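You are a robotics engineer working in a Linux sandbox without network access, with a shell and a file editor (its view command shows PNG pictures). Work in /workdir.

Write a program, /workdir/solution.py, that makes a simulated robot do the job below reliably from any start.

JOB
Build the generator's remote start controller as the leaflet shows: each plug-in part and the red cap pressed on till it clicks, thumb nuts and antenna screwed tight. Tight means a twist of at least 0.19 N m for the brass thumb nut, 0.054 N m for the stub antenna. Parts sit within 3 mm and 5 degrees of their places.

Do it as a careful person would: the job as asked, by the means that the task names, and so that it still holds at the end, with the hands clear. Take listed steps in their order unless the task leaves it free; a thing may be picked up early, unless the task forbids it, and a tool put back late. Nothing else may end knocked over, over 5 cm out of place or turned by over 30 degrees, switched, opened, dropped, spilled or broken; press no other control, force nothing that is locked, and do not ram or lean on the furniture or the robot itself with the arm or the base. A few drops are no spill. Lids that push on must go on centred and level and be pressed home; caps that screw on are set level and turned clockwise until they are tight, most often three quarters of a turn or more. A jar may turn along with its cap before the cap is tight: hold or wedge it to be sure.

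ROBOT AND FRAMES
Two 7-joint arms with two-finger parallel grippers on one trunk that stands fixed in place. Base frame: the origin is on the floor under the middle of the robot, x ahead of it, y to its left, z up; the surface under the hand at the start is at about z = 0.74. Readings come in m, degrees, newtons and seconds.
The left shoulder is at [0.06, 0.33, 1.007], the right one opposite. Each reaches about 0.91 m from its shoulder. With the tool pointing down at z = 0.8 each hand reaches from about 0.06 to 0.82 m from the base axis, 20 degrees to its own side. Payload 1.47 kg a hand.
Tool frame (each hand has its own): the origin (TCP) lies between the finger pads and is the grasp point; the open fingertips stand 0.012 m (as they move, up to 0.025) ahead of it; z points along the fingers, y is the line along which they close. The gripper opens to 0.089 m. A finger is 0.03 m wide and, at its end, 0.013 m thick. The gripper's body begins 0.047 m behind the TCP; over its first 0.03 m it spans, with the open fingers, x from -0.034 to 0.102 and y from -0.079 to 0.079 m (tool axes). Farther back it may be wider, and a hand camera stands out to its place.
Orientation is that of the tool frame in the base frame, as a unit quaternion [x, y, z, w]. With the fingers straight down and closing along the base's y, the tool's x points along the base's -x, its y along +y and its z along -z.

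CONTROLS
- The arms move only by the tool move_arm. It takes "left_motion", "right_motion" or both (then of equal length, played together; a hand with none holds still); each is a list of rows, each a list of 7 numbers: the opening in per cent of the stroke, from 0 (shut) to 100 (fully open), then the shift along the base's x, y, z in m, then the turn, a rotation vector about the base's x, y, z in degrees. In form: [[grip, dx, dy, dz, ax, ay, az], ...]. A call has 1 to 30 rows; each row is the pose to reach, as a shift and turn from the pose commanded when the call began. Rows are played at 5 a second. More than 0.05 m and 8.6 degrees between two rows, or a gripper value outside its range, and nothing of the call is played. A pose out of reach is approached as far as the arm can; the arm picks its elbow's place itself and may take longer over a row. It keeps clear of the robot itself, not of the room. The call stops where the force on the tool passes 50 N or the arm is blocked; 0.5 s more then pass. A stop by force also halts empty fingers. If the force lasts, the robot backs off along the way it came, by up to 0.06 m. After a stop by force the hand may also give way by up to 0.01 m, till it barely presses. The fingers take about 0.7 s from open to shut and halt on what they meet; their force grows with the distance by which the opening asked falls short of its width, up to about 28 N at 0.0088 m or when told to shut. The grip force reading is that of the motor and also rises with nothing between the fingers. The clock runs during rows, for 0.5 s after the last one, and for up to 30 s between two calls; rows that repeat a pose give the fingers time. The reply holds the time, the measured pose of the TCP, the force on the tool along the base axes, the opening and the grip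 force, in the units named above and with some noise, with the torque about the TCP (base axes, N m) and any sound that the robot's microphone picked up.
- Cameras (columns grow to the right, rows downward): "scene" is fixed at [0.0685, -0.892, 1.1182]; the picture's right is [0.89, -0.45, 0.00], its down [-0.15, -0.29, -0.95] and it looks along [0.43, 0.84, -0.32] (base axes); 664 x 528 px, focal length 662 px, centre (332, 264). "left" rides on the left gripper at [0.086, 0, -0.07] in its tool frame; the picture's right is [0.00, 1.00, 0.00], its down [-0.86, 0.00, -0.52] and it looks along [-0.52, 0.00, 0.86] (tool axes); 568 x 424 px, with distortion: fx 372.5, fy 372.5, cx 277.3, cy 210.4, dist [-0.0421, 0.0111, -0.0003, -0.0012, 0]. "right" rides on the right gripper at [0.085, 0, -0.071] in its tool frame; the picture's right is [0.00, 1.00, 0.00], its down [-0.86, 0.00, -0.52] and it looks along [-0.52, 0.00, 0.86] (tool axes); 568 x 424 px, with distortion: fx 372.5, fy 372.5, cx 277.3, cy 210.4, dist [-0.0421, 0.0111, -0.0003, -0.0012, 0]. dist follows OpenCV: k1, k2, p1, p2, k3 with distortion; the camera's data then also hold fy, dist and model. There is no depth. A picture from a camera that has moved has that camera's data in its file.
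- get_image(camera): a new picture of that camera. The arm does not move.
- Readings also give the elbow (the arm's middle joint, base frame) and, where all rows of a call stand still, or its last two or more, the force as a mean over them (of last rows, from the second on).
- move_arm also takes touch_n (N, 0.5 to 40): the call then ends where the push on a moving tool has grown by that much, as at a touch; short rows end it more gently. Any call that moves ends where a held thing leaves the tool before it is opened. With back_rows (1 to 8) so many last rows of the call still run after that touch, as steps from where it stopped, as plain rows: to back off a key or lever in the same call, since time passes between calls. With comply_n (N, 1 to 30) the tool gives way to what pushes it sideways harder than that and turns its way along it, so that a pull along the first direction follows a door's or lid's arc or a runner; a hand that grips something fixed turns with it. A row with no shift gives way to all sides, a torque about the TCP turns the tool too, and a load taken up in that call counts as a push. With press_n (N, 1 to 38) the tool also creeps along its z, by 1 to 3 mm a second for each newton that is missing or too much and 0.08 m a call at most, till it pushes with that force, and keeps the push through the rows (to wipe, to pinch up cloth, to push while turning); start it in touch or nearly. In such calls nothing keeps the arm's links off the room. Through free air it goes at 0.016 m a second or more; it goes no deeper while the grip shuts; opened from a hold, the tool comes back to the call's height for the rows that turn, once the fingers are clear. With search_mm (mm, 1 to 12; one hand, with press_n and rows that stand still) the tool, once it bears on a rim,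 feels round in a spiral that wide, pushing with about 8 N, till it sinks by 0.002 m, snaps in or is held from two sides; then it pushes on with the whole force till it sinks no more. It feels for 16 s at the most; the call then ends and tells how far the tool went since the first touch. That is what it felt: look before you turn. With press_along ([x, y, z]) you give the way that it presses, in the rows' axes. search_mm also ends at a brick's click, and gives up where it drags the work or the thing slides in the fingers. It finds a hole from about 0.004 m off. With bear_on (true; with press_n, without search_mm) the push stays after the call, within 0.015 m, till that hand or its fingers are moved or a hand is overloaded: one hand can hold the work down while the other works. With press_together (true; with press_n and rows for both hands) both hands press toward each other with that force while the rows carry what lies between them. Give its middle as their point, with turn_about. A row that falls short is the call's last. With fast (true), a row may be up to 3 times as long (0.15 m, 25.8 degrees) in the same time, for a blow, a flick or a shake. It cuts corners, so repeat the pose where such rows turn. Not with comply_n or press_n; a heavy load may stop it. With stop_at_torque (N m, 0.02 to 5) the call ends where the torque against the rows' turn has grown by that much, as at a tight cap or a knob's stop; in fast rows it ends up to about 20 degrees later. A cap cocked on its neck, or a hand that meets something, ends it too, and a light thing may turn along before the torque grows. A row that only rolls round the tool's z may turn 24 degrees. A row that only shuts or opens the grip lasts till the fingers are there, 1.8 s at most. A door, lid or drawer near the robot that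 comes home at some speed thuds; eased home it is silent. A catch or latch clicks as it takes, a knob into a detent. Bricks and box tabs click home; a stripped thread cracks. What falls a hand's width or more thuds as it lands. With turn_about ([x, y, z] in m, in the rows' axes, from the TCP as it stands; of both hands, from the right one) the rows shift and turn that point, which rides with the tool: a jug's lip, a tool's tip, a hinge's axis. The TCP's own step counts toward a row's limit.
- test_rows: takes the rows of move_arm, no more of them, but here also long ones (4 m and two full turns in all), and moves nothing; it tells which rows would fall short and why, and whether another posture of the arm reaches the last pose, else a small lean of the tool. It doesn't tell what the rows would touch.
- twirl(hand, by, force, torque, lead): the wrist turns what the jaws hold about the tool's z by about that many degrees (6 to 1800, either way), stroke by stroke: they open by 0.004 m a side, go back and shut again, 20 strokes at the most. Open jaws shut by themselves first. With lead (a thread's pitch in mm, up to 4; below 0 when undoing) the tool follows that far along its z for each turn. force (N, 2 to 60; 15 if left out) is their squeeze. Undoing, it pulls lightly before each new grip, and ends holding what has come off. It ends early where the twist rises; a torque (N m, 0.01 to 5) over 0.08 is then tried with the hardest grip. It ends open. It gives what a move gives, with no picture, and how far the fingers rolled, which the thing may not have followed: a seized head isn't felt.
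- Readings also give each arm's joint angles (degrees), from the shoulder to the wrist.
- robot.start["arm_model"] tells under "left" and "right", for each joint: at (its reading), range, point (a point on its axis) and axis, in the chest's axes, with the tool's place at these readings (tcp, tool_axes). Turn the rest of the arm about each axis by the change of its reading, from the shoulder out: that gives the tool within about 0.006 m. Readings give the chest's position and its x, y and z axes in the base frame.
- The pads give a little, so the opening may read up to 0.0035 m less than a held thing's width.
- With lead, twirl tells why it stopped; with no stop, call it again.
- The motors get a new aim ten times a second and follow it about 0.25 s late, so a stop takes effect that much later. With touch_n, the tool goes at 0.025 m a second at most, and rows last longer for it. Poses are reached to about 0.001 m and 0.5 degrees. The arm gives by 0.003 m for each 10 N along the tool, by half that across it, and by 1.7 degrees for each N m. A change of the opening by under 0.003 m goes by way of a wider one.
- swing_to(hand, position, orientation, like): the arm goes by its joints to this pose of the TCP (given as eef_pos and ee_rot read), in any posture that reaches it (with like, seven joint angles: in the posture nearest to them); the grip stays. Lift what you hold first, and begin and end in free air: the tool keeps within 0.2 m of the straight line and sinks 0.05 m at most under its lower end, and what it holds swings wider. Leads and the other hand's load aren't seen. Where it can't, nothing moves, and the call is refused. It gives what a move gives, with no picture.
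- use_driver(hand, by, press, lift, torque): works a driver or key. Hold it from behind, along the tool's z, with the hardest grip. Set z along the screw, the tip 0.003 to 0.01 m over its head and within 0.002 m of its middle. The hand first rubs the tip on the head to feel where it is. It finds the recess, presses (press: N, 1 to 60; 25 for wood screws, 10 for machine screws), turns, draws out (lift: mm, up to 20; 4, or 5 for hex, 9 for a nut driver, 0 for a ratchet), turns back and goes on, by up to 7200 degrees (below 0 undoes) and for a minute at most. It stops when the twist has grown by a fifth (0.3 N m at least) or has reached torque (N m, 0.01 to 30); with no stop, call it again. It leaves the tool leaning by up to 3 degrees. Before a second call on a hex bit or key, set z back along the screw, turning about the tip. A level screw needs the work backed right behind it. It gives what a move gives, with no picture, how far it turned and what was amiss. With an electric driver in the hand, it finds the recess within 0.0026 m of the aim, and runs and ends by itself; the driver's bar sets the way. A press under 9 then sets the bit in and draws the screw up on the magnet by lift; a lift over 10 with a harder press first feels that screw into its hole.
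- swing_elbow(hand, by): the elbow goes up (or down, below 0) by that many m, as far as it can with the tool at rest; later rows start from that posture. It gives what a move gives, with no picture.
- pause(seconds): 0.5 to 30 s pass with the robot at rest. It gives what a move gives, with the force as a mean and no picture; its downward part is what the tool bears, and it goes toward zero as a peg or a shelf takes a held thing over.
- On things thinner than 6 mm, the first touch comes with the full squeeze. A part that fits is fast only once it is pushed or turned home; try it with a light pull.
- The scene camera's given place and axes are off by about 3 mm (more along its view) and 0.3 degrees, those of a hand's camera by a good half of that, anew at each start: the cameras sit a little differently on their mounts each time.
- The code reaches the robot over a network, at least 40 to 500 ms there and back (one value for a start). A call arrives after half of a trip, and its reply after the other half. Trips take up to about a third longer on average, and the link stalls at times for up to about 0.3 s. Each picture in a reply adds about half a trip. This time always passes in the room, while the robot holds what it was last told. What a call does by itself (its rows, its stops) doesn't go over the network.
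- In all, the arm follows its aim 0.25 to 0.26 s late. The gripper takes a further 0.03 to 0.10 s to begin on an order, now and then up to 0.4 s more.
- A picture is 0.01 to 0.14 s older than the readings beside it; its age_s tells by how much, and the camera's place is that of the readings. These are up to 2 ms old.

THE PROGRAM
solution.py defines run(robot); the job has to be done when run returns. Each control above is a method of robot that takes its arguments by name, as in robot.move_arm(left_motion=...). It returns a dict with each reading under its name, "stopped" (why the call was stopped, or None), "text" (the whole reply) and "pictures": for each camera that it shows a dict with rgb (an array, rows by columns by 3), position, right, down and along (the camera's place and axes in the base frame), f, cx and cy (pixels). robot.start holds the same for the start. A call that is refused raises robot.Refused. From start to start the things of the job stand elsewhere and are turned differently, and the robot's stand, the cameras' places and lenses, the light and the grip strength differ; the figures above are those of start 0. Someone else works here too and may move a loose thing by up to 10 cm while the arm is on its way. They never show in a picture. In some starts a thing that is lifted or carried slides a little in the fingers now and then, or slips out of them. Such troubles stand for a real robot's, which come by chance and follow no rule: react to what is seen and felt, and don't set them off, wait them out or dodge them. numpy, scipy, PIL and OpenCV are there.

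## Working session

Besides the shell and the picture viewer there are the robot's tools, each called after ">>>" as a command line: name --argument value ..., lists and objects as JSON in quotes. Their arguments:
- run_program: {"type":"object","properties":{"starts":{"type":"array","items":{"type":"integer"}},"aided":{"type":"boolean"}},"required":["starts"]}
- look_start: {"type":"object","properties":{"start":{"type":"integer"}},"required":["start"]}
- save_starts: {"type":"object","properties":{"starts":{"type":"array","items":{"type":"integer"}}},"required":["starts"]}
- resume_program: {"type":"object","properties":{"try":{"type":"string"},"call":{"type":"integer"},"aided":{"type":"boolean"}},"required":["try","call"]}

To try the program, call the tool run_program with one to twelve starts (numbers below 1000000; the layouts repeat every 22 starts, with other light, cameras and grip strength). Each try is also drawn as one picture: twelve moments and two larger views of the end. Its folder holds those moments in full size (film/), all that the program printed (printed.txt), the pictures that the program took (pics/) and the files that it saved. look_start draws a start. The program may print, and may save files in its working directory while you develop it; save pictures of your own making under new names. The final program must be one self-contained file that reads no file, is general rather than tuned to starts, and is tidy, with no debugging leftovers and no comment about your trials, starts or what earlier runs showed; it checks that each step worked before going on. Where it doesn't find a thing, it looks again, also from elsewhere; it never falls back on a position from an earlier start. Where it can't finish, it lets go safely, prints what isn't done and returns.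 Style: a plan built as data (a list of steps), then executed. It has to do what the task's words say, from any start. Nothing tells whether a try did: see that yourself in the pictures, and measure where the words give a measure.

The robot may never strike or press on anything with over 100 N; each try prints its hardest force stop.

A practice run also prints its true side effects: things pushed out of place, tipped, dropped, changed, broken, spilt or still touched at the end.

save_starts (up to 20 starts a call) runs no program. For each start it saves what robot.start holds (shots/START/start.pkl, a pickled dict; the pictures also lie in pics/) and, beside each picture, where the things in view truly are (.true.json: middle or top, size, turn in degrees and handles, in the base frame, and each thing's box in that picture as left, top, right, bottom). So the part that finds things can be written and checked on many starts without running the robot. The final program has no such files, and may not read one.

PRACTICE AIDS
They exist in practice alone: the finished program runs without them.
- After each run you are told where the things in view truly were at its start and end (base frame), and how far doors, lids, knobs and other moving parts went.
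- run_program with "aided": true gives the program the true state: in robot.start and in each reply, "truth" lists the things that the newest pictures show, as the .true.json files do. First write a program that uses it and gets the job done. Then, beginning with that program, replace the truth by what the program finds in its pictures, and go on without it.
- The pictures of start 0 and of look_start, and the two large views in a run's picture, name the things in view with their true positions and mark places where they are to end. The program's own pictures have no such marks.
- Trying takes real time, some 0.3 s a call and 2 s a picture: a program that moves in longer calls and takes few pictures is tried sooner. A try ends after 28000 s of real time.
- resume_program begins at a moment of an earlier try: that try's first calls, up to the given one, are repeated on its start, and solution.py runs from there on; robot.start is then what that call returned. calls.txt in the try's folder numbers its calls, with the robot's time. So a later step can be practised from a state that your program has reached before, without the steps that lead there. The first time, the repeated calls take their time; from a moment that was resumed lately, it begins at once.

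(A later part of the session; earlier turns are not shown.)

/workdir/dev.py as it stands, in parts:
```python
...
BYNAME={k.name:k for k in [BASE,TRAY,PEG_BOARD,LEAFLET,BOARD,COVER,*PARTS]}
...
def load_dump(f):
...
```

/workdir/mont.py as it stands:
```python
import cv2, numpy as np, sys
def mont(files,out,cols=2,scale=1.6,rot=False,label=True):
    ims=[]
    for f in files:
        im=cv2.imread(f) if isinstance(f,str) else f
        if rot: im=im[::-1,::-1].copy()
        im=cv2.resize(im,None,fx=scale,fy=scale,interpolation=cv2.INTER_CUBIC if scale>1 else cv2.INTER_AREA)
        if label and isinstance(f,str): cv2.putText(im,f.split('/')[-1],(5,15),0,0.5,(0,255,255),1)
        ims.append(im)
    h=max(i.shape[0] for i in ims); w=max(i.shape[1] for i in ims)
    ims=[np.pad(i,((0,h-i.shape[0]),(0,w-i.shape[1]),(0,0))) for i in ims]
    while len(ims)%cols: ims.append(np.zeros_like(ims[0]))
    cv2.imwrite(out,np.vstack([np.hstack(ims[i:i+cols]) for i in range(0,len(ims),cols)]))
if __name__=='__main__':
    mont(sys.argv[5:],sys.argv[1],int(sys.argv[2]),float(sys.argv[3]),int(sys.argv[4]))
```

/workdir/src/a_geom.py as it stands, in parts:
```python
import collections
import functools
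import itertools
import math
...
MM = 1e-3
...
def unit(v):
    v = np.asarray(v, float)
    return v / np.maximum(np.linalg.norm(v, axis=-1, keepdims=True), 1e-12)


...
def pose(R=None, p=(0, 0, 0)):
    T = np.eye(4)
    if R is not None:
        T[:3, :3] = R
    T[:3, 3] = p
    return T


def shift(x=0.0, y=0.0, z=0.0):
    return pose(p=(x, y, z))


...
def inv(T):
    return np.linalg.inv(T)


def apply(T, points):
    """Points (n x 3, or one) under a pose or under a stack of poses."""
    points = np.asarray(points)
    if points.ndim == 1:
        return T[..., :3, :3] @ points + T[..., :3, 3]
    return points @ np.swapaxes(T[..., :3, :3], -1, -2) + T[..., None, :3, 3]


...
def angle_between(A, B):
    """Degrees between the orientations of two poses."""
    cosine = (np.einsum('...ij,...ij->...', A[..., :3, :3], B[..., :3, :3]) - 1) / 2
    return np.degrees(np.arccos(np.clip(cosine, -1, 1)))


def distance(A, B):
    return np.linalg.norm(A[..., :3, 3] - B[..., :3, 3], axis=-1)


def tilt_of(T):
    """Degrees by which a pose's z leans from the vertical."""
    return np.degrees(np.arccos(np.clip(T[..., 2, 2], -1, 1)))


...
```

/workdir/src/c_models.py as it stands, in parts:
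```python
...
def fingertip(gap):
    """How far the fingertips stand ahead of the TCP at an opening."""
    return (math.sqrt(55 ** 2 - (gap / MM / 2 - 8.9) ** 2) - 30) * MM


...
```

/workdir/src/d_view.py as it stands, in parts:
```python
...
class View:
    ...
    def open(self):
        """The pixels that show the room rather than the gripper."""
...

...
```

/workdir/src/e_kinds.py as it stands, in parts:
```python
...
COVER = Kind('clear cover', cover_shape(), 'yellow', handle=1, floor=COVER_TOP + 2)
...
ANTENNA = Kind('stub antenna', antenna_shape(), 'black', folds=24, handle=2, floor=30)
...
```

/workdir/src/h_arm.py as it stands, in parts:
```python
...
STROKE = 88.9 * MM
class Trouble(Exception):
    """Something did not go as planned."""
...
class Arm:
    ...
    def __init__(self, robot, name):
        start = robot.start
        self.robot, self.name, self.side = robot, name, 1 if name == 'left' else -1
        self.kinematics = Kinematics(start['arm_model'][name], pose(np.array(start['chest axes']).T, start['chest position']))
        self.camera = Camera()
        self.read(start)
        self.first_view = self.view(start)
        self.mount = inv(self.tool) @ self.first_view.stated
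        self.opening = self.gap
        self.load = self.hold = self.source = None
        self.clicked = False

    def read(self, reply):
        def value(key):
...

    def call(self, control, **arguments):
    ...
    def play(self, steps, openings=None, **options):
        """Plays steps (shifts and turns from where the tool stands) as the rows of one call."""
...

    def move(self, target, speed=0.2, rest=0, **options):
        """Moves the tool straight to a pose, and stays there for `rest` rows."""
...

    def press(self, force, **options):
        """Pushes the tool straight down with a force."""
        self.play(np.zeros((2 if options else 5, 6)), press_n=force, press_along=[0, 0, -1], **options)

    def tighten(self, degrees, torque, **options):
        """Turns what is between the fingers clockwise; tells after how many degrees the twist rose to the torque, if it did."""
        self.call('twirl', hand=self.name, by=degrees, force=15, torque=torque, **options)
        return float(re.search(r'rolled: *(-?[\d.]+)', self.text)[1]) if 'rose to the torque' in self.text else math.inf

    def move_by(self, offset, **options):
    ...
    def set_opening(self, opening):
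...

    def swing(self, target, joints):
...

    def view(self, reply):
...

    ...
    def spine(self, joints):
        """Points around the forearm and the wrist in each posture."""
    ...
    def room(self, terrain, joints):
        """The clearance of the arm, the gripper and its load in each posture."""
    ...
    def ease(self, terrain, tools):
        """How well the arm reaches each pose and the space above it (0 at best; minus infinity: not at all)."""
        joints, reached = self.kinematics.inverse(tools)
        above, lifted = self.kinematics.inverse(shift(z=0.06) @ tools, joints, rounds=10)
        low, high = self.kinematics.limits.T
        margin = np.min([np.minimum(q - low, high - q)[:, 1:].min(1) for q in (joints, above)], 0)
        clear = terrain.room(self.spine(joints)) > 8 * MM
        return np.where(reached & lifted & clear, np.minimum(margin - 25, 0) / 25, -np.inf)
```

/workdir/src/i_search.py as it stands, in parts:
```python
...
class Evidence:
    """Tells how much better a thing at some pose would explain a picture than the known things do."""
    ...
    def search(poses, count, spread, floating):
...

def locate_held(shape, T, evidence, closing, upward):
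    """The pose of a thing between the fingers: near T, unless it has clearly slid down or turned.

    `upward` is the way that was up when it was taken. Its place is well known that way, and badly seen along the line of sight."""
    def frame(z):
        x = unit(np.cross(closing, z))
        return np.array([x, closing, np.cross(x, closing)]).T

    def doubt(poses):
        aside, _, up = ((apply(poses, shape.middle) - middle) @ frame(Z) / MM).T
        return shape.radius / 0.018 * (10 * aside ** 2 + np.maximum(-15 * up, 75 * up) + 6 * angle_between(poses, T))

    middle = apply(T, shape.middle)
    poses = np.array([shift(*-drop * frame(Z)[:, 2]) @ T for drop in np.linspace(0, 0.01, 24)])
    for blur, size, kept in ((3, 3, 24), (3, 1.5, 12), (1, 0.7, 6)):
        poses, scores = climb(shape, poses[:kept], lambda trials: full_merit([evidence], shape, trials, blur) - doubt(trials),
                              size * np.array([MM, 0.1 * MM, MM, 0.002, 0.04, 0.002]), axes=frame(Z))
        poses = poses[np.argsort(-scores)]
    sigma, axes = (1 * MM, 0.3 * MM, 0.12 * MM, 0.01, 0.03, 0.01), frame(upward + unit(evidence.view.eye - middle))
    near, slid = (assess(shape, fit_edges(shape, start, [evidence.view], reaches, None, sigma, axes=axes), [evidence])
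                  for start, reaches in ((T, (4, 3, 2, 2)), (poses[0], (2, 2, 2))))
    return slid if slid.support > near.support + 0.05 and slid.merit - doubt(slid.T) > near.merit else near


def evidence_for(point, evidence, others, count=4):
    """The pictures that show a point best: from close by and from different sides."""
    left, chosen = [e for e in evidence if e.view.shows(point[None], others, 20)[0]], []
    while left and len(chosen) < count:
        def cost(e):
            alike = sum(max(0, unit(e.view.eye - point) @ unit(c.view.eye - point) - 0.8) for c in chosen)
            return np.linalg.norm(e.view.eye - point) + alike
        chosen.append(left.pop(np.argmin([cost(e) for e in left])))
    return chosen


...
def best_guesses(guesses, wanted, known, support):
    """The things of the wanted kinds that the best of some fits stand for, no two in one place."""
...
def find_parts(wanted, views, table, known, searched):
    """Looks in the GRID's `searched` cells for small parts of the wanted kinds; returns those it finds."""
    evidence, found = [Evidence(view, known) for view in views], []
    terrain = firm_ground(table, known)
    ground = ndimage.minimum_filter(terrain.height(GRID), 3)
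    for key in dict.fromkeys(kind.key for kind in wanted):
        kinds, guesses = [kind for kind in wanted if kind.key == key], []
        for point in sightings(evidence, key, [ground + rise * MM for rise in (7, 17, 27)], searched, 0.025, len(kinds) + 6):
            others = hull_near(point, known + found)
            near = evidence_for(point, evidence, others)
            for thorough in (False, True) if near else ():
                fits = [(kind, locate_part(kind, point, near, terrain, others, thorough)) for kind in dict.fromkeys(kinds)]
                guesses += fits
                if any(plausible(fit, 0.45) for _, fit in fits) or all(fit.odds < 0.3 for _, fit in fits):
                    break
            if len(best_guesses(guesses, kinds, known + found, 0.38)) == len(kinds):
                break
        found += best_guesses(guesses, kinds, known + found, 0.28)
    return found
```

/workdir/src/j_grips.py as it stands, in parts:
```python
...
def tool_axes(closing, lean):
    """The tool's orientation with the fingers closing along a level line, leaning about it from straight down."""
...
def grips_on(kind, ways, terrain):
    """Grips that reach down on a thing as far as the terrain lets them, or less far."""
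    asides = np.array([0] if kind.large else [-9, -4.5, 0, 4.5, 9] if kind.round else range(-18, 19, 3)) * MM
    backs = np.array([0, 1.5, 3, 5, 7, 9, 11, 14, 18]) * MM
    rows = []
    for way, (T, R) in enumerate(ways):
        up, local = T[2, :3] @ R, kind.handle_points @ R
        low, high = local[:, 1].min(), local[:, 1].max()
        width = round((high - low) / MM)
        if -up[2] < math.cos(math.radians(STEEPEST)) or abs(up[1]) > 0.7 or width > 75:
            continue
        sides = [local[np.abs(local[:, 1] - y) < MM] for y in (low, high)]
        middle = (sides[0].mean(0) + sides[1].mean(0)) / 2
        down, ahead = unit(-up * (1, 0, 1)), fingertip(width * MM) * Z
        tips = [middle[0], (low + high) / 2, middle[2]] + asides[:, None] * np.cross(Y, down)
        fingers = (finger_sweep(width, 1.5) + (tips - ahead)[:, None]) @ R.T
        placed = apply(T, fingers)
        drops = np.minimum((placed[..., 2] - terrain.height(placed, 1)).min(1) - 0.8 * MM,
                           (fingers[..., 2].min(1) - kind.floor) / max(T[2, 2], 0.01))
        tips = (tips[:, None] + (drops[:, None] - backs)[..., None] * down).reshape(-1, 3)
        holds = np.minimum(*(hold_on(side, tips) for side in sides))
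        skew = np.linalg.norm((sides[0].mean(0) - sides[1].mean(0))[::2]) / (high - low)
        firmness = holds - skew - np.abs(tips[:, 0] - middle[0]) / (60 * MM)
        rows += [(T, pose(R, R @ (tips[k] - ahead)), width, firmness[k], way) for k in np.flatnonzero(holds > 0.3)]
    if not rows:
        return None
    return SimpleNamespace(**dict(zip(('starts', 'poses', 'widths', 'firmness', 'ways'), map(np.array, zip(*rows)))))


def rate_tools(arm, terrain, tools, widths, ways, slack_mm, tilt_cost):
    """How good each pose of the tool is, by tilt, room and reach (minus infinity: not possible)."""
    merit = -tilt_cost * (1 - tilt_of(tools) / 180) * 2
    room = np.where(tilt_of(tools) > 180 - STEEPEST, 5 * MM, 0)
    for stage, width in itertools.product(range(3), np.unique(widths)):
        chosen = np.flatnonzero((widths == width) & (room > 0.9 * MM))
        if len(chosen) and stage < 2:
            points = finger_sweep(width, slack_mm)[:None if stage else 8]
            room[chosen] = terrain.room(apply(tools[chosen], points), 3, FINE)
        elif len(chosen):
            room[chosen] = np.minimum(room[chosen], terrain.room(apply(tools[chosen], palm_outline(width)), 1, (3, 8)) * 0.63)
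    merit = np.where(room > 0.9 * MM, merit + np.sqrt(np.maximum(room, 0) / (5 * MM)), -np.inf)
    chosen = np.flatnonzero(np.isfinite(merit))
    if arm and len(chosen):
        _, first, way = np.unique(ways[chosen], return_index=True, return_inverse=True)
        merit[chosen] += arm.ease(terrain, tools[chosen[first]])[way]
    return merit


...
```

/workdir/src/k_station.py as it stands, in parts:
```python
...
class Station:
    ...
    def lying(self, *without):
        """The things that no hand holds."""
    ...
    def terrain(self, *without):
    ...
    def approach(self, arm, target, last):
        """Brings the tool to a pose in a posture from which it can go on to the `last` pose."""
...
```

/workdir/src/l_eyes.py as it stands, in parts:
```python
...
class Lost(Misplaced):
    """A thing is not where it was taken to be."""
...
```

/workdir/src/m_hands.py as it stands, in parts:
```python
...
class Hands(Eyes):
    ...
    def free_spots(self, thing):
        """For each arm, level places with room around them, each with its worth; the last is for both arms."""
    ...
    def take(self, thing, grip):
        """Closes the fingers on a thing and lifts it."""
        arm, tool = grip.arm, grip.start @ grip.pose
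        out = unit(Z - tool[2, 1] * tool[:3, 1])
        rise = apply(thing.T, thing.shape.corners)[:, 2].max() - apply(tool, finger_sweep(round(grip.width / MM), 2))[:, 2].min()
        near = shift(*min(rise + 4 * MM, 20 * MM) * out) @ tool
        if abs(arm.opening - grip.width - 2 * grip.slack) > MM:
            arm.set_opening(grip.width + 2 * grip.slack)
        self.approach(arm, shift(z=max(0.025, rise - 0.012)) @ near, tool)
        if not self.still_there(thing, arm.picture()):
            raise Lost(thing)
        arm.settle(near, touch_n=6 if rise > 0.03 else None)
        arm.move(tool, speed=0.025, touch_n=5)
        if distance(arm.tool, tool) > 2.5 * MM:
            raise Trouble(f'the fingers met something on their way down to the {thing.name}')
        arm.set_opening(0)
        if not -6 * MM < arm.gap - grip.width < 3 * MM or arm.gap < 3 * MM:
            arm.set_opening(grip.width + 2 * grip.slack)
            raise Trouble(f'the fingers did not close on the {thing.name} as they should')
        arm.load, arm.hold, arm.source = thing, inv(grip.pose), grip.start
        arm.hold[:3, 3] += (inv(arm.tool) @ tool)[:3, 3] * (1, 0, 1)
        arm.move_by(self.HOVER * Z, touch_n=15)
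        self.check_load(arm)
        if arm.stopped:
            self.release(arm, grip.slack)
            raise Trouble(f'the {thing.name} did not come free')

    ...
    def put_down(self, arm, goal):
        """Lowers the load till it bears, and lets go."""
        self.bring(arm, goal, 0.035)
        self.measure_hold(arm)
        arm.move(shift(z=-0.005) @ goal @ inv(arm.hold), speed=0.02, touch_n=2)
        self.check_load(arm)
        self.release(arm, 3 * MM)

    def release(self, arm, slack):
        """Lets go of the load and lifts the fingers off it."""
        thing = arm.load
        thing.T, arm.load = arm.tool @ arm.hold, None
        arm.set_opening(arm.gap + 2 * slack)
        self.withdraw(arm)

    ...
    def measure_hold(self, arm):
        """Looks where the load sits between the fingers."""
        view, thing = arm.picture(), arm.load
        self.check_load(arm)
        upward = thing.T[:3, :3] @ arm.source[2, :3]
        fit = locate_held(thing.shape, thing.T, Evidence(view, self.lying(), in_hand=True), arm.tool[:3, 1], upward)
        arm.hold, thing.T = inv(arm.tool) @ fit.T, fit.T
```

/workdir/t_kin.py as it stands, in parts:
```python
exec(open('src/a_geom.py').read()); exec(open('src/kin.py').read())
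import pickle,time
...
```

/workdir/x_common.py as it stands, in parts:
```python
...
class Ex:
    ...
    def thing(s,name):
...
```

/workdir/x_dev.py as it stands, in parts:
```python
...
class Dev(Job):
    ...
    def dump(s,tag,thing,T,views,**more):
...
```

```bash
cd /workdir; ./st.sh 022_start140 18 190 | head -48 | grep -v "^[0-9]* swing"; echo; ./st.sh 022_start140 16 190 | grep -E "twirl|TORQ|TWIST|RISE|RECOV|HEIGHT|ROLL" | head -12;  ./st.sh 022_start140 2 190 | grep -E "twirl|TORQ|TWIST|RISE|RECOV|HEIGHT|ROLL" | head -12
```

```text
=== STEP 18 red mushroom cap cpu 505
1414 mv l 3420.7 {n: 1 to: [34 0 0 0 0 0 0.0]} p [481.9 351.8 842.4] F [0.5 -0.6 -0.5] T [0 0.01 0.02] g 30.2 0.1
1417 mv l 3427.3 {n: 1 to: [34 0 0 0 0 0 0.0]} p [490.2 320.2 842.3] F [0 -0.7 0.4] T [0.01 0 -0.02] g 30.2 0.1
INSPECT red mushroom cap at [501.0 340 752.0] tilt 0 moved 0.7 support 0.56 cpu 5 TRUTH d [0.1 -0.2 0.1] tilt 0/0 yaw -3/-83
TAKE red mushroom cap left tilt 0 0 firm 1.69 slack 0.006 width 0.038 goal [450.35 24.67 833.0] 0
1419 mv l 3436.5 {n: 1 to: [56 0 0 0 0 0 0.0]} p [490.2 320.2 842.4] F [-0.2 0.1 -0.4] T [0.01 0.01 -0.01] g 50.5 0.1
THERE True 1113 3.4 0.5 TRUTH d [0.1 -0.2 0.1] tilt 0/0 yaw -3/-83
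1422 mv l 3443.1 {n: 2 to: [56 -0.6 1.1 -25.1 0 0 0.1]} p [499.6 340.1 786.5] F [-0.5 0.2 0.0] T [-0.02 -0.02 -0.02] g 50.5 0.1
1423 mv l 3443.8 {n: 1 to: [56 1.5 -0.4 1.4 0 -0.2 0.2]} p [502.2 340.3 789.0] F [0.2 -1.3 -0.7] T [-0.01 -0.02 0.0] g 50.5 0.0
1424 mv l 3444.6 {n: 1 to: [56 -1.1 -0.6 -1.1 0 0 -0.3]} p [500.3 339.7 787.8] F [-0.7 -0.6 0.4] T [0.01 -0.02 -0.03] g 50.5 0.0
1425 mv l 3446.0 {touch_n: 5 n: 4 to: [56 0.8 0 -19.9 0 -0.2 0.2]} p [502.1 339.1 767.9] F [0.3 -0.4 0.2] T [-0.01 0.01 0.01] g 50.5 0.0
1426 mv l 3447.0 {n: 1 to: [0 0 0 0 0 0 0.0]} p [502.0 339.1 768.0] F [-0.8 0.2 0.7] T [-0.02 0.03 -0.01] g 37.4 28.0
1427 mv l 3449.3 {touch_n: 15 n: 2 to: [0 0 0 45.0 0 0 0.0]} p [501.1 339.1 813.2] F [-0.3 1.2 0.2] T [0 0 0.0] g 37.4 28.0
1429 mv l 3455.5 {n: 2 to: [0 -0.2 0.5 -12.0 0 0.2 0.0]} p [450.4 26.1 886.0] F [0.1 -0.6 0.1] T [0 -0.01 0.02] g 28.3 21.3
HOLD [-0.1 -0.1 0 -0.1 0.8 0.0] 846 -2.2 -0.02 TRUTH d [-2.2 -1.0 -45.9] tilt 1/3 yaw -165/23
1431 mv l 3457.8 {n: 2 to: [0 0.1 -1.5 -12.0 0.3 -1.3 0.0]} p [450.1 23.4 873.9] F [-0.2 -0.5 -1.1] T [0.02 0.01 -0.01] g 28.3 21.2
1432 mv l 3458.6 {n: 1 to: [0 0.5 1.5 0 -0.3 0.4 -0.1]} p [452.1 25.3 873.9] F [0.8 -0.2 0.3] T [0.05 0.01 0.01] g 28.3 21.2
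1433 mv l 3459.3 {n: 1 to: [0 -1.5 -0.4 0 0.2 -0.3 -0.1]} p [449.5 24.0 873.4] F [0.4 0.1 0.6] T [-0.02 0.01 0.01] g 28.3 20.8
1434 mv l 3461.3 {touch_n: 3.5 n: 6 to: [0 1.1 0.9 -15.5 -0.2 0.4 -0.1]} p [451.5 24.8 862.4] F [0.2 0.4 0.2] T [0 0.04 0.01] g 28.3 21.6 STOP6: TOUCH; 
HEIGHT 1.5 off [ 0.7 -0.1]
HEIGHT 1.5 off [ 0.7 -0.1]
1435 mv l 3462.9 {press_n: 15 n: 5 to: [0 0 0 0 0 0 0.0]} p [451.6 24.7 862.1] F [-4.5 2.5 15.4] T [0.06 0.18 -0.02] g 28.3 21.3
1436 mv l 3464.4 {press_n: 22 n: 5 to: [0 0 0 0 0 0 0.0]} p [451.6 24.6 862.0] F [-6.6 6.6 21.7] T [0.15 0.18 0.03] g 28.3 21.3
RELEASE red mushroom cap [451.36 24.34 834.09 0.09 -0.18 -165.33]
1437 mv l 3466.7 {n: 1 to: [36 0 0 0 0 0 0.0]} p [451.3 24.7 862.2] F [-0.4 0.4 -0.1] T [-0.02 0 -0.01] g 32.1 1.0
1438 mv l 3467.8 {n: 3 to: [36 0 0 45.0 0 0 0.0]} p [450.4 26.3 896.6] F [0.6 0.1 -0.4] T [-0.01 0.04 -0.04] g 32.1 0.3
RISE None 1 998 -2.3 0.01 TRUTH d [-0.6 -4.3 -64.9] tilt 0/18 yaw -165/23
1441 mv l 3471.0 {n: 1 to: [36 0 0 0 0 0 0.0]} p [429.1 28.0 935.9] F [-0.2 0.3 0.1] T [-0.04 0.02 0.0] g 32.1 1.0
1444 mv l 3477.3 {n: 1 to: [36 0 0 0 0 0 0.0]} p [466.7 41.5 935.6] F [-0.2 0.4 0.9] T [-0.02 0 0.0] g 32.1 0.6
RISE None 2 2124 -2.4 0.04 TRUTH d [-18.6 -16.3 -103.9] tilt 0/19 yaw -165/-120
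RECOVER the red mushroom cap is not where it was
1446 mv l 3480.3 {n: 3 to: [36 0 0 45.0 0 0 0.0]} p [466.5 41.7 981.0] F [-0.5 0.4 0.1] T [-0.01 0.01 0.01] g 32.1 0.4
1448 mv l 3486.6 {n: 1 to: [36 0 0 0 0 0 0.0]} p [408.3 25.4 944.4] F [-0.3 0 -0.5] T [-0.01 0 -0.01] g 32.1 0.8
1451 mv l 3494.3 {n: 1 to: [36 0 0 0 0 0 0.0]} p [437.7 64.6 944.6] F [1.2 -0.6 -0.2] T [0.02 -0.02 0.01] g 32.1 1.1
1454 mv l 3524.1 {n: 1 to: [36 0 0 0 0 0 0.0]} p [423.2 -7.8 944.6] F [-0.1 0.3 -0.1] T [0.01 -0.03 -0.07] g 32.1 1.2
1457 mv l 3529.8 {n: 1 to: [36 0 0 0 0 0 0.0]} p [479.7 56.9 944.6] F [0.3 0.1 -0.8] T [0 0 0.0] g 32.1 0.5
1460 mv l 3565.4 {n: 1 to: [36 0 0 0 0 0 0.0]} p [377.4 150 987.5] F [-0.1 -1.0 -1.1] T [-0.02 -0.02 0.04] g 32.1 0.3

HEIGHT 15.2 off [0.6 0. ]
HEIGHT 7.0 off [-0.2 -1.3]
RISE 8.5 1 525 1.7 0.51 
ROLL 114 46
1072 twirl r 2455.7 {by: 42 force: 15 torque: 0.27} p [494.9 97.2 791.2] F [0.7 0.5 -0.2] T [0.01 -0.01 0.02] g 37.5 0 rolled: 42.0 strokes: 1
TWIST False
1096 mv r 2571.7 {sat: 0.1 n: 28 to: [32 0 0 0 0 0 0.0]} p [494.9 97.3 791.0] F [0 -0.7 0.8] T [-0.01 -0.05 0.03] g 24.9 12.8 STOP25: TORQ
1099 twirl r 2586.1 {by: 42 force: 15 torque: 0.27} p [494.8 98.7 792.0] F [-0.2 0.2 0.2] T [-0.02 0.01 -0.03] g 37.9 0.1 rolled: 10 strokes: 2 ROSE
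1102 twirl r 2601.0 {by: 42 force: 15 torque: 0.27} p [494.9 98.2 791.5] F [-0.9 -0.1 -0.2] T [0.04 -0.02 -0.02] g 38.8 0 rolled: 18.0 strokes: 2 ROSE
1105 twirl r 2617.4 {by: 42 force: 15 torque: 0.27} p [495.8 97.8 791.3] F [-0.3 0.4 0.0] T [-0.01 -0.03 0.01] g 38.0 0.1 rolled: 42.0 strokes: 2
TWIST False
1107 mv r 2620.7 {sat: 0.1 n: 28 to: [32 0 0 0 0 0 0.0]} p [495.1 98.2 790.1] F [-1.1 1.7 0.7] T [0.01 0.05 -0.03] g 25.2 13.6 STOP4: TORQ
HEIGHT 6.4 off [0.7 0.8]
HEIGHT 6.4 off [0.7 0.8]
RISE 8.0 1 522 3.0 0.58 
ROLL 101 23
274 twirl l 706.0 {by: 19 force: 15 torque: 0.27} p [494.3 -137.5 800.2] F [-2.1 -1.2 -0.1] T [-0.03 0.08 0.0] g 37.3 0 rolled: 19.0 strokes: 1
TWIST False
310 mv l 908.8 {sat: 0.1 n: 30 to: [34 0 0 0 0 0 0.0]} p [494.3 -137.5 800.1] F [0.8 -0.7 -0.6] T [-0.01 0.01 -0.02] g 30.1 0.1 STOP24: TORQ
313 twirl l 915.9 {by: 19 force: 15 torque: 0.27} p [494.0 -138.0 799.8] F [-2.3 -0.5 -0.6] T [-0.01 0.06 -0.04] g 38.7 0.1 rolled: 19.0 strokes: 1
TWIST False
315 mv l 918.6 {sat: 0.1 n: 30 to: [34 0 0 0 0 0 0.0]} p [495.1 -136.9 800.4] F [0.1 0.8 0.6] T [0.04 -0.05 0.06] g 25.0 9.5 STOP3: TORQ
318 twirl l 926.9 {by: 19 force: 15 torque: 0.27} p [494.5 -137.2 800.0] F [-2.2 0.7 -1.8] T [-0.01 0.05 0.03] g 37.5 0.1 rolled: 19.0 strokes: 1
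TWIST False
```

```bash
cd /workdir; rm -rf old/src_b; cp -r src old/src_b; python3 - <<'EOF'
import re
def sub(f,a,b,n=1):
    s=open(f).read(); assert s.count(a)>=1,(f,a); open(f,'w').write(s.replace(a,b) if n==0 else s.replace(a,b,n))
sub('src/a_geom.py','import collections\n','import collections\nimport contextlib\n')
# arm
f='src/h_arm.py'
sub(f,"""        self.load = self.hold = self.source = None
        self.clicked = False
""","""        self.load = self.hold = self.source = self.grasp = None
        self.clicked, self.tried = False, []
""")
sub(f,'''        """Pushes the tool straight down with a force."""
        self.play(np.zeros((2 if options else 5, 6)), press_n=force, press_along=[0, 0, -1], **options)

    def tighten(self, degrees, torque, **options):
        """Turns what is between the fingers clockwise; tells after how many degrees the twist rose to the torque, if it did."""
        self.call('twirl', hand=self.name, by=degrees, force=15, torque=torque, **options)
        return float(re.search(r'rolled: *(-?[\\d.]+)', self.text)[1]) if 'rose to the torque' in self.text else math.inf
''','''        """Pushes the tool straight down with a force, then lets the arm relax where it has got to."""
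        self.play(np.zeros((2 if options else 5, 6)), press_n=force, press_along=[0, 0, -1], **options)
        with contextlib.suppress(Refusal):
            self.swing(self.tool, self.joints)

    def twirl(self, degrees, torque, **options):
        """Turns what is between the fingers clockwise; tells by how many degrees, and whether the twist rose to the torque."""
        self.call('twirl', hand=self.name, by=int(degrees), force=15, torque=torque, **options)
        rolled = re.search(r'rolled: *(-?[\\d.]+)', self.text)
        return float(rolled[1]) if rolled else 0.0, 'rose to the torque' in self.text
''')
sub(f,'''    def press(self, force''','''    def feel_to(self, target):
        """Moves slowly to a pose; tells whether it got there before it met something."""
        self.move(target, speed=0.025, touch_n=5)
        return not self.stopped or distance(self.tool, target) < 2.5 * MM

    def press(self, force''')
sub(f,'''        clear = terrain.room(self.spine(joints)) > 8 * MM
''','''        spine = self.spine(joints)
        clear = (terrain.room(spine) > 8 * MM) & (np.min(self.side * spine[..., 1], 1) > -0.3) & (self.side * tools[:, 1, 3] > -0.3)
''')
# grips
f='src/j_grips.py'
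sub(f,'''        _, first, way = np.unique(ways[chosen], return_index=True, return_inverse=True)
        merit[chosen] += arm.ease(terrain, tools[chosen[first]])[way]
''','''        chosen = chosen[np.argsort(-np.linalg.norm(apply(tools[chosen], -0.2 * Z) - arm.kinematics.shoulder, axis=1))]
        _, farthest, way = np.unique(ways[chosen], return_index=True, return_inverse=True)
        merit[chosen] += arm.ease(terrain, tools[chosen[farthest]])[way]
        for tool in arm.tried:
            merit -= 0.4 * ((distance(tools, tool) < 15 * MM) & (angle_between(tools, tool) < 13))
''')
sub(f,'by tilt, room and reach (minus infinity: not possible).','by tilt, room, reach and earlier failures (minus infinity: not possible).')
sub(f,"np.abs(tips[:, 0] - middle[0]) / (60 * MM)\n","np.abs(tips[:, 0] - middle[0]) / (60 * MM) - kind.large * width / 120\n")
# search
f='src/i_search.py'
sub(f,'''            near = evidence_for(point, evidence, others)
''','''            near = evidence_for(point, evidence, others) or evidence_for(point + 0.015 * Z, evidence, others)
''')
sub(f,"            if len(best_guesses(guesses, kinds, known + found, 0.38)) == len(kinds):","            if ANTENNA not in kinds and len(best_guesses(guesses, kinds, known + found, 0.38)) == len(kinds):")
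sub(f,"def locate_held(shape, T, evidence, closing, upward):","def locate_held(kind, T, evidence, closing, upward):")
sub(f,'''    middle = apply(T, shape.middle)
    poses = np.array([shift(*-drop''','''    shape, middle, swing = kind.shape, apply(T, kind.shape.middle), 0.1 if kind is COVER else 1
    poses = np.array([shift(*-drop''')
sub(f,"size * np.array([MM, 0.1 * MM, MM, 0.002, 0.04, 0.002])","size * np.r_[MM, 0.1 * MM, MM, swing * np.array([0.002, 0.04, 0.002])]")
sub(f,"    sigma, axes = (1 * MM, 0.3 * MM, 0.12 * MM, 0.01, 0.03, 0.01), frame(upward + unit(evidence.view.eye - middle))",
"    sigma = np.r_[MM, 0.3 * MM, 0.12 * MM, swing * np.array([0.01, 0.03, 0.01])]\n    axes = frame(upward + unit(evidence.view.eye - middle))")
# hands
f='src/m_hands.py'
sub(f,'''        near = shift(*min(rise + 4 * MM, 20 * MM) * out) @ tool
''','''        near = shift(*min(rise + 4 * MM, 20 * MM) * out) @ tool
        arm.tried += [tool, grip.goal @ grip.pose]
''')
sub(f,'''        arm.move(tool, speed=0.025, touch_n=5)
        if distance(arm.tool, tool) > 2.5 * MM:
            raise Trouble(f'the fingers met something on their way down to the {thing.name}')
        arm.set_opening(0)
        if not -6 * MM < arm.gap - grip.width < 3 * MM or arm.gap < 3 * MM:
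            arm.set_opening(grip.width + 2 * grip.slack)
            raise Trouble(f'the fingers did not close on the {thing.name} as they should')
''','''        if not arm.feel_to(tool):
            raise Trouble(f'the fingers met something on their way down to the {thing.name}')
        arm.set_opening(0)
        arm.grasp = arm.gap
        if not -6 * MM < arm.grasp - grip.width < 3 * MM or arm.grasp < 3 * MM:
            arm.set_opening(grip.width + 2 * grip.slack)
            raise Lost(thing) if arm.grasp < 3 * MM else Trouble(f'the fingers did not close on the {thing.name} as they should')
''')
sub(f,"@ inv(arm.hold), speed=0.02, touch_n=2)","@ inv(arm.hold), speed=0.012, touch_n=2)")
sub(f,'''        fit = locate_held(thing.shape, thing.T, Evidence(view, self.lying(), in_hand=True), arm.tool[:3, 1], upward)
''','''        fit = locate_held(thing.kind, thing.T, Evidence(view, self.lying(), in_hand=True), arm.tool[:3, 1], upward)
        if not thing.kind.large and (abs(arm.gap - arm.grasp) > 4 * MM or fit.odds < -1.2 and fit.support < 0.1):
            self.shed(arm)
            raise Lost(thing)
''')
sub(f,'''    def release(self, arm, slack):''','''    def shed(self, arm):
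        """Sets a part that has slipped out of its hold on a free spot, with the fingers wide open."""
        spot = self.free_spots(arm.load)[arm][0][0]
        tool = pose(tool_axes(Y, 0), spot + (fingertip(arm.gap) + 2 * MM) * Z)
        self.approach(arm, shift(z=0.06) @ tool, tool)
        arm.move(tool, speed=0.012, touch_n=2)
        self.release(arm, 15 * MM)

    def release(self, arm, slack):''')
sub(f,"arm.set_opening(arm.gap + 2 * slack)","arm.set_opening(min(arm.gap + 2 * slack, STROKE))")
EOF
grep -n "def fit_edges" -A32 src/d_view.py
```

```text
158:def fit_edges(shape, T, views, reaches=(4, 3, 2, 2), others=None, sigma=FREE, anchor=None, axes=np.eye(3)):
159-    """The pose at which the shape's edges lie on those of the pictures.
160-
161-    `sigma` (three shifts and three turns, along `axes`) holds it near `anchor`, or else near its first pose."""
162-    centre = shift(*shape.middle)
163-    anchor = (T if anchor is None else anchor) @ centre
164-    frame = np.kron(np.eye(2), axes)
165-    stiffness = frame @ np.diag(1 / np.asarray(sigma) ** 2) @ frame.T
166-    for reach in reaches:
167-        H, g = stiffness, stiffness @ step_between(T @ centre, anchor)
168-        for view in views:
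169-            match = edge_matches(shape, T, view, reach, others)
170-            if match:
171-                J = pose_columns(match, view, apply(T, shape.middle))
172-                H, g = H + J.T @ (J * match.weight[:, None]), g + J.T @ (match.weight * match.miss)
173-        T = nudge(T @ centre, np.linalg.solve(H, g)) @ inv(centre)
174-    return T
175-
176-
177-def edge_support(shape, T, views, others=None):
178-    """The length of the shape's edges, in mm, that the pictures confirm, and that they should show."""
179-    found = total = 0.0
180-    for view in views:
181-        match = edge_matches(shape, T, view, 2, others)
182-        if match:
183-            lengths = match.length * match.local[:, 2] / view.f[0] / MM
184-            found += np.sum(lengths * match.strength * np.exp(-0.5 * (match.miss / 0.8) ** 2))
185-            total += lengths.sum()
186-    return found, total
187-
188-
189-def calibrate(shape, T, views, reaches=(10, 9, 8, 7, 6, 5, 4, 3, 3, 2, 2, 2)):
190-    """Fits the cameras' corrections together with the pose of a level thing, which it returns."""
```

```bash
cd /workdir; grep -h "search_mm" runs/02[012]*/log.txt | sed -E "s/.*(since the first touch)/\1/; s/\[[^]]*\]//; s/row [0-9]+ \((left|right) hand\)//" | cut -c1-200 | sort | uniq -c | sort -rn | head; for r in runs/02[012]*; do awk '/^=== STEP/{on=($3==19)} on' $r/log.txt | grep -E "HEIGHT|HOLD|search_mm|twirl" | head -7 | sed -E 's/ F \[.*\] g / g /' | cut -c1-150; done | head -60
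```

```text
     39 since the first touch:  stopped in : it sank and bears again, or is held from two sides; the commanded pose is now the measured one
     16 since the first touch: 
     12 since the first touch:  heard: snap stopped in : it sank and bears again, or is held from two sides; the commanded pose is now the measured one
      6 since the first touch:  stops so far: 3, the hardest at 63 N
      1 since the first touch:  heard: snap
HOLD [0.9, 0.0, 0.4, 0.9, -0.6, 0.0] 637 1.3 0.38 TRUTH d [-0.8, 0.3, -0.0] tilt 1/1 yaw 120/-138
HEIGHT 2.1 off [1.1 0.3]
HEIGHT 2.1 off [1.1 0.3]
1254 twirl l 3434.9 {'by': 720, 'force': 15, 'torque': 0.085, 'lead': 0.7} p [596.0, -79.8, 887.9] g 15.8 0.0 stops so far: 1, the hardest at 50 N fin
1272 twirl l 3490.5 {'by': 1500, 'force': 15, 'torque': 0.085, 'lead': 0.7} p [595.6, -79.6, 910.4] g 14.9 0.0 stops so far: 1, the hardest at 50 N fi
1275 twirl l 3508.1 {'by': 1500, 'force': 15, 'torque': 0.085, 'lead': 0.7} p [595.1, -80.9, 910.6] g 14.9 0.0 stops so far: 1, the hardest at 50 N fi
HOLD [-0.2, 0.3, 0.2, 0.6, 1.0, 0.2] 634 1.2 0.33 TRUTH d [-1.8, 1.0, -0.1] tilt 1/1 yaw 120/-129
HEIGHT 5.9 off [ 0.7 -0. ]
HEIGHT 5.9 off [ 0.7 -0. ]
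967 twirl l 2376.9 {'by': 720, 'force': 15, 'torque': 0.085, 'lead': 0.7} p [545.5, -80.8, 893.9] g 16.4 0.0 fingers rolled: 720.0 strokes: 6
986 twirl l 2437.7 {'by': 1500, 'force': 15, 'torque': 0.085, 'lead': 0.7} p [544.8, -79.9, 909.8] g 14.9 0.1 fingers rolled: 505.0 strokes: 5 stopped
989 twirl l 2452.9 {'by': 1500, 'force': 15, 'torque': 0.085, 'lead': 0.7} p [544.2, -80.7, 910.7] g 14.9 0.1 fingers rolled: 2.0 strokes: 2 stopped: 
HOLD [0.4, 0.3, 2.5, 0.4, -5.5, 0.1] 648 2.0 0.33 TRUTH d [1.5, -1.5, -2.4] tilt 5/1 yaw 120/-110
HOLD [0.3, 0.0, 0.1, -0.0, -0.6, -0.0] 648 2.5 0.36 TRUTH d [1.2, -1.8, -2.4] tilt 1/6 yaw 120/-110
HEIGHT 6.0 off [-0.4  0.1]
HEIGHT 6.0 off [-0.4  0.1]
727 twirl l 2044.7 {'by': 720, 'force': 15, 'torque': 0.085, 'lead': 0.7} p [595.2, -79.3, 894.5] g 0.1 22.8 fingers rolled: 150.0 strokes: 2 stopped:
HOLD [1.4, -0.6, 1.9, 0.3, 0.5, -0.2] 793 3.1 0.43 TRUTH d [-0.9, -0.9, -1.9] tilt 93/93 yaw -158/-82
HOLD [-1.0, -0.3, 1.1, 1.2, -4.9, 0.7] 890 3.8 0.38 TRUTH d [-1.1, -0.5, -0.7] tilt 5/0 yaw 39/32
```

```bash
cd /workdir; cat dev.py | head -70; ls runs/02[12]*/d_*hold.pkl | wc -l
```

```text
import json,glob,pickle,time,sys,os
os.environ['OMP_NUM_THREADS']=os.environ['OPENBLAS_NUM_THREADS']='1'
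for _f in sorted(glob.glob('/workdir/src/[a-y]_*.py')): exec(compile(open(_f).read(),_f,'exec'))
cv2.setNumThreads(1)
from mont import mont
np.set_printoptions(precision=3,suppress=True,linewidth=170)
MOUNT0=pose(np.array([[0,1,0],[-0.8563,0,-0.5166],[-0.5166,0,0.8563]]).T,(0.086,0,-0.07))
def load_view(f,cam,gap=89):
    p=json.load(open(f[:-4]+'.json')); p['rgb']=cv2.imread(f)[...,::-1]
    v=View(p,cam); v.name=f
    if 'scene' not in f:
        T=v.stated@inv(MOUNT0); v.gripper=Hull([(s,T) for s in fingers_shape(round(gap)).solids+knuckles(gap)])
    return v
def load_run(d,start=False):
    cams={h:Camera() for h in('left','right')}
    return [load_view(f,cams[f[:-4].split('_')[-1]]) for f in sorted(glob.glob(d+'/pics/*.png')) if 'scene' not in f and (start or '/000_' not in f)],cams
def truth(st):
    th={}
    for c in ['scene','left','right']:
        for t in json.load(open(f'/workdir/shots/{st%22}/pics/000_{c}.true.json'))['things']: th[(t['name'],tuple(t['centre']))]=t
    return list(th.values())
def showfix(c): return step_between(np.eye(4),c.fix)*np.r_[[1000]*3,[57.3]*3]
def ortho(view,T,xr,yr,z=0,res=0.25,grid=10):
    xs=np.arange(xr[0],xr[1],res); ys=np.arange(yr[1],yr[0],-res)
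    P=np.stack(np.broadcast_arrays(xs[None],ys[:,None],z),-1)*MM
    uv=view.project(apply(T,P.reshape(-1,3))).reshape(len(ys),len(xs),2)
    im=cv2.remap(view.rgb,uv.astype(np.float32),None,cv2.INTER_CUBIC)[...,::-1].copy()
    if grid:
        for x in range(int(np.ceil(xr[0]/grid))*grid,xr[1],grid):
            u=int((x-xr[0])/res)
            for y in range(int(np.ceil(yr[0]/grid))*grid,yr[1],grid):
                cv2.drawMarker(im,(u,int((yr[1]-y)/res)),(255,0,255),cv2.MARKER_CROSS,4)
                if x==0: cv2.putText(im,str(y),(2,int((yr[1]-y)/res)+4),0,0.35,(0,255,255))
            cv2.putText(im,str(x),(u-8,10),0,0.35,(0,255,255))
    return im
def overlay(view,items,scale=3,half=None,centre=None,gamma=0.8):
    im=view.rgb[...,::-1]; o=np.zeros(2)
    if half:
        c=view.project(apply(items[0][1],items[0][0].middle) if centre is None else centre); o=np.round(c-half)
        im=cv2.warpAffine(np.ascontiguousarray(im),np.array([[1,0,-o[0]],[0,1,-o[1]]]),(2*half,2*half))
    im=cv2.resize(im,None,fx=scale,fy=scale,interpolation=cv2.INTER_CUBIC)
    im=(255*(im/255.)**gamma).astype('uint8')
    for k,(s,T) in enumerate(items):
        seen=s.edges_seen(apply(inv(T),view.eye))
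        P=s.edges.points[seen]; d=s.edges.spans[seen]*0.3
        ok=apply(inv(view.place)@T,P)[:,2]>0.02
        a=(view.project(apply(T,P-d))-o+0.5)*scale-0.5; b=(view.project(apply(T,P+d))-o+0.5)*scale-0.5
        for p,q in zip(a[ok],b[ok]):
            if np.abs(p).max()<5000 and np.abs(q).max()<5000: cv2.line(im,tuple((p*16).astype(int)),tuple((q*16).astype(int)),(255,255,0) if k==0 else (255,0,255),1,cv2.LINE_AA,4)
    return np.ascontiguousarray(im[::-1,::-1])
def sdir(st): return (glob.glob(f'/workdir/runs/009_start{st}')+glob.glob(f'/workdir/runs/010_start{st}'))[0]
def survey(st):
    d=sdir(st); cams={h:Camera() for h in('left','right')}
    V={h:[load_view(f,cams[h]) for f in sorted(glob.glob(d+f'/pics/*{h}.png'))] for h in cams}
    data=pickle.load(open(d+'/data.pkl','rb'))
    th={(t['name'],tuple(t['centre'])):t for n,ts in data['truths'] for t in ts}
    for t in truth(st): th[(t['name'],tuple(t['centre']))]=t
    return V,cams,list(th.values())
BYNAME={k.name:k for k in [BASE,TRAY,PEG_BOARD,LEAFLET,BOARD,COVER,*PARTS]}
def scene(st):
    C=pickle.load(open('/workdir/cal.pkl','rb'))
    V,cams,th=survey(st)
    for h in cams: cams[h].fix,cams[h].balance=C[st][h][1:]; learn_colours(cams[h],V[h])
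    things=[Thing(BYNAME[n],T) for n,T in C[st]['things']]
    return V,cams,th,things
def load_dump(f):
    d=pickle.load(open(f,'rb')); cams=[]
    for fix,bal in d['cams']:
        c=Camera(); c.fix,c.balance=fix,bal; cams.append(c)
    views=[]
165
```

```bash
cd /workdir; sed -n 70,100p dev.py; cat > t24.py <<'EOF'
from dev import *
rows=[]
src=open('src/i_search.py').read()
code=src[src.index('def locate_held'):src.index('def evidence_for')].replace("0.1 if kind is COVER else 1","SW")
exec(code)
for f in sorted(glob.glob('runs/02[012]*/d_*hold.pkl')):
    d=load_dump(f); kind=BYNAME[d['name']]; T=d['T']
    c=[t for t in d['truth'] or () if t['name']==d['name']]
    if not c or 'source' not in d: continue
    mid=apply(T,kind.shape.middle); t=min(c,key=lambda t:np.linalg.norm(t['centre']-mid))
    if np.linalg.norm(t['centre']-mid)>0.02: continue
    out=[(apply(T,kind.shape.middle)-t['centre'],tilt_of(T)-t['tilt'])]
    ev=Evidence(d['views'][0],d['things'],True)
    for SW in (1,0.4,0.1):
        fit=locate_held(kind,T,ev,d['tool'][:3,1],T[:3,:3]@d['source'][2,:3])
        out.append((apply(fit.T,kind.shape.middle)-t['centre'],tilt_of(fit.T)-t['tilt']))
    rows.append((f,d['name'].split()[-1],tilt_of(T),out))
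pickle.dump(rows,open('hold_rows.pkl','wb'))
for n in sorted({r[1] for r in rows}):
    R=[r for r in rows if r[1]==n]
    print(n,len(R),' | '.join('xy %.1f/%.1f z %.1f/%.1f tilt %.1f/%.1f'%(*[g for e in ([np.linalg.norm(r[3][k][0][:2])*1e3 for r in R],[abs(r[3][k][0][2])*1e3 for r in R],[abs(r[3][k][1]) for r in R]) for g in (np.sqrt(np.mean(np.square(e))),max(e))],) for k in range(4)))
EOF
time python3 t24.py
```

```text
    views=[]
    for p in d['views']:
        S=p['stated']; rgb=cv2.imdecode(p['png'],1)
        pic=dict(rgb=rgb,position=S[:3,3],right=S[:3,0],down=S[:3,1],along=S[:3,2],f=np.ravel(p['f'])[0],fy=np.ravel(p['f'])[-1],cx=p['centre'][0],cy=p['centre'][1],dist=p['dist'])
        sol=[]
        for dd,T in p['gripper']:
            s=Solid.__new__(Solid); s.__dict__.update(dd); sol.append((s,T))
        views.append(View(pic,cams[p['cam']],Hull(sol)))
    d['views']=views; d['cams']=cams
    th=[]
    for n,T,fit in d['things']: t=Thing(BYNAME[n],T); t.fitted=t.sure=fit; th.append(t)
    d['things']=th; d['kind']=BYNAME[d['name']]
    for c in cams:
        vs=[v for v in views if v.camera is c]
        if vs: learn_colours(c,vs)
    return d
class FakeRobot:
    class Refused(Exception): pass
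def load_state(start,tag,cls=None):
    st=pickle.load(open(f'/workdir/states/{start}_{tag}.pkl','rb')); r=FakeRobot(); r.start=st['start']; S=(cls or Job)(r)
    for n,T,f in st['things']: S.things.append(Thing(BYNAME[n],T)); S.things[-1].fitted=S.things[-1].sure=f
    return S
def load_survey(run,start):
    st=pickle.load(open(f'/workdir/states/{start}_s-1.pkl','rb')); S=load_state(start,'s-1'); cams={}
    for a,(fix,bal,room,*_) in zip(S.arms,st['arms']):
        a.camera.fix,a.camera.balance,a.camera.room=fix,bal,room; a.camera.materials=material_densities(bal); cams[a.name]=a.camera
    fs=[f for f in sorted(glob.glob(f'/workdir/runs/{run}/pics/*.png')) if 'scene' not in f and int(os.path.basename(f).split('_')[0])<=st['n']]
    return S,[load_view(f,cams[f[:-4].split('_')[-1]]) for f in fs]
antenna 7 xy 1.8/3.0 z 0.9/2.3 tilt 2.3/5.8 | xy 1.9/2.8 z 1.4/2.4 tilt 3.4/5.3 | xy 1.5/2.1 z 1.4/2.4 tilt 2.4/5.4 | xy 1.5/1.9 z 1.2/2.3 tilt 2.3/5.7
block 16 xy 1.2/2.4 z 0.5/0.9 tilt 0.5/0.9 | xy 1.3/2.5 z 0.8/2.3 tilt 1.3/4.0 | xy 1.1/2.4 z 0.8/2.2 tilt 1.2/3.8 | xy 1.1/2.1 z 0.7/1.7 tilt 0.6/1.5
board 5 xy 1.5/2.3 z 0.3/0.5 tilt 0.3/0.5 | xy 1.0/1.6 z 0.3/0.4 tilt 0.3/0.5 | xy 1.0/1.6 z 0.3/0.4 tilt 0.3/0.5 | xy 1.1/1.6 z 0.2/0.4 tilt 0.3/0.5
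cap 7 xy 1.0/1.7 z 0.5/1.1 tilt 2.5/4.7 | xy 0.8/1.3 z 0.6/1.0 tilt 1.1/2.4 | xy 0.8/1.3 z 0.5/0.9 tilt 1.4/3.0 | xy 1.0/2.1 z 0.8/1.8 tilt 1.9/3.8
cover 12 xy 3.1/6.2 z 1.2/2.1 tilt 2.4/5.8 | xy 3.4/6.4 z 1.3/2.0 tilt 2.8/5.6 | xy 3.9/6.6 z 1.3/2.3 tilt 3.1/6.6 | xy 3.5/6.5 z 1.3/2.5 tilt 2.3/5.6
fuse 29 xy 1.2/3.7 z 0.9/3.2 tilt 3.2/11.7 | xy 1.5/3.9 z 0.9/3.1 tilt 3.7/12.4 | xy 1.5/3.9 z 1.0/3.1 tilt 3.6/12.8 | xy 1.5/4.1 z 1.9/7.0 tilt 3.0/10.9
module 14 xy 1.1/1.9 z 1.2/3.0 tilt 1.2/2.9 | xy 1.2/1.8 z 1.0/2.1 tilt 0.7/1.4 | xy 1.2/1.8 z 1.0/2.3 tilt 0.8/1.4 | xy 1.2/2.2 z 1.1/2.4 tilt 0.7/1.6
nut 5 xy 1.2/1.6 z 0.5/0.6 tilt 2.9/4.5 | xy 1.2/1.6 z 0.6/1.0 tilt 2.1/3.0 | xy 1.2/1.6 z 0.5/0.8 tilt 2.4/3.6 | xy 1.2/1.6 z 0.5/0.8 tilt 2.9/4.5
relay 36 xy 1.0/1.8 z 0.6/1.5 tilt 1.0/3.9 | xy 0.9/2.1 z 1.0/2.7 tilt 1.4/3.2 | xy 0.9/2.3 z 1.2/5.1 tilt 1.3/3.5 | xy 0.9/2.0 z 1.2/4.0 tilt 1.1/2.7
real	6m50.113s
user	6m46.354s
sys	0m0.988s
```

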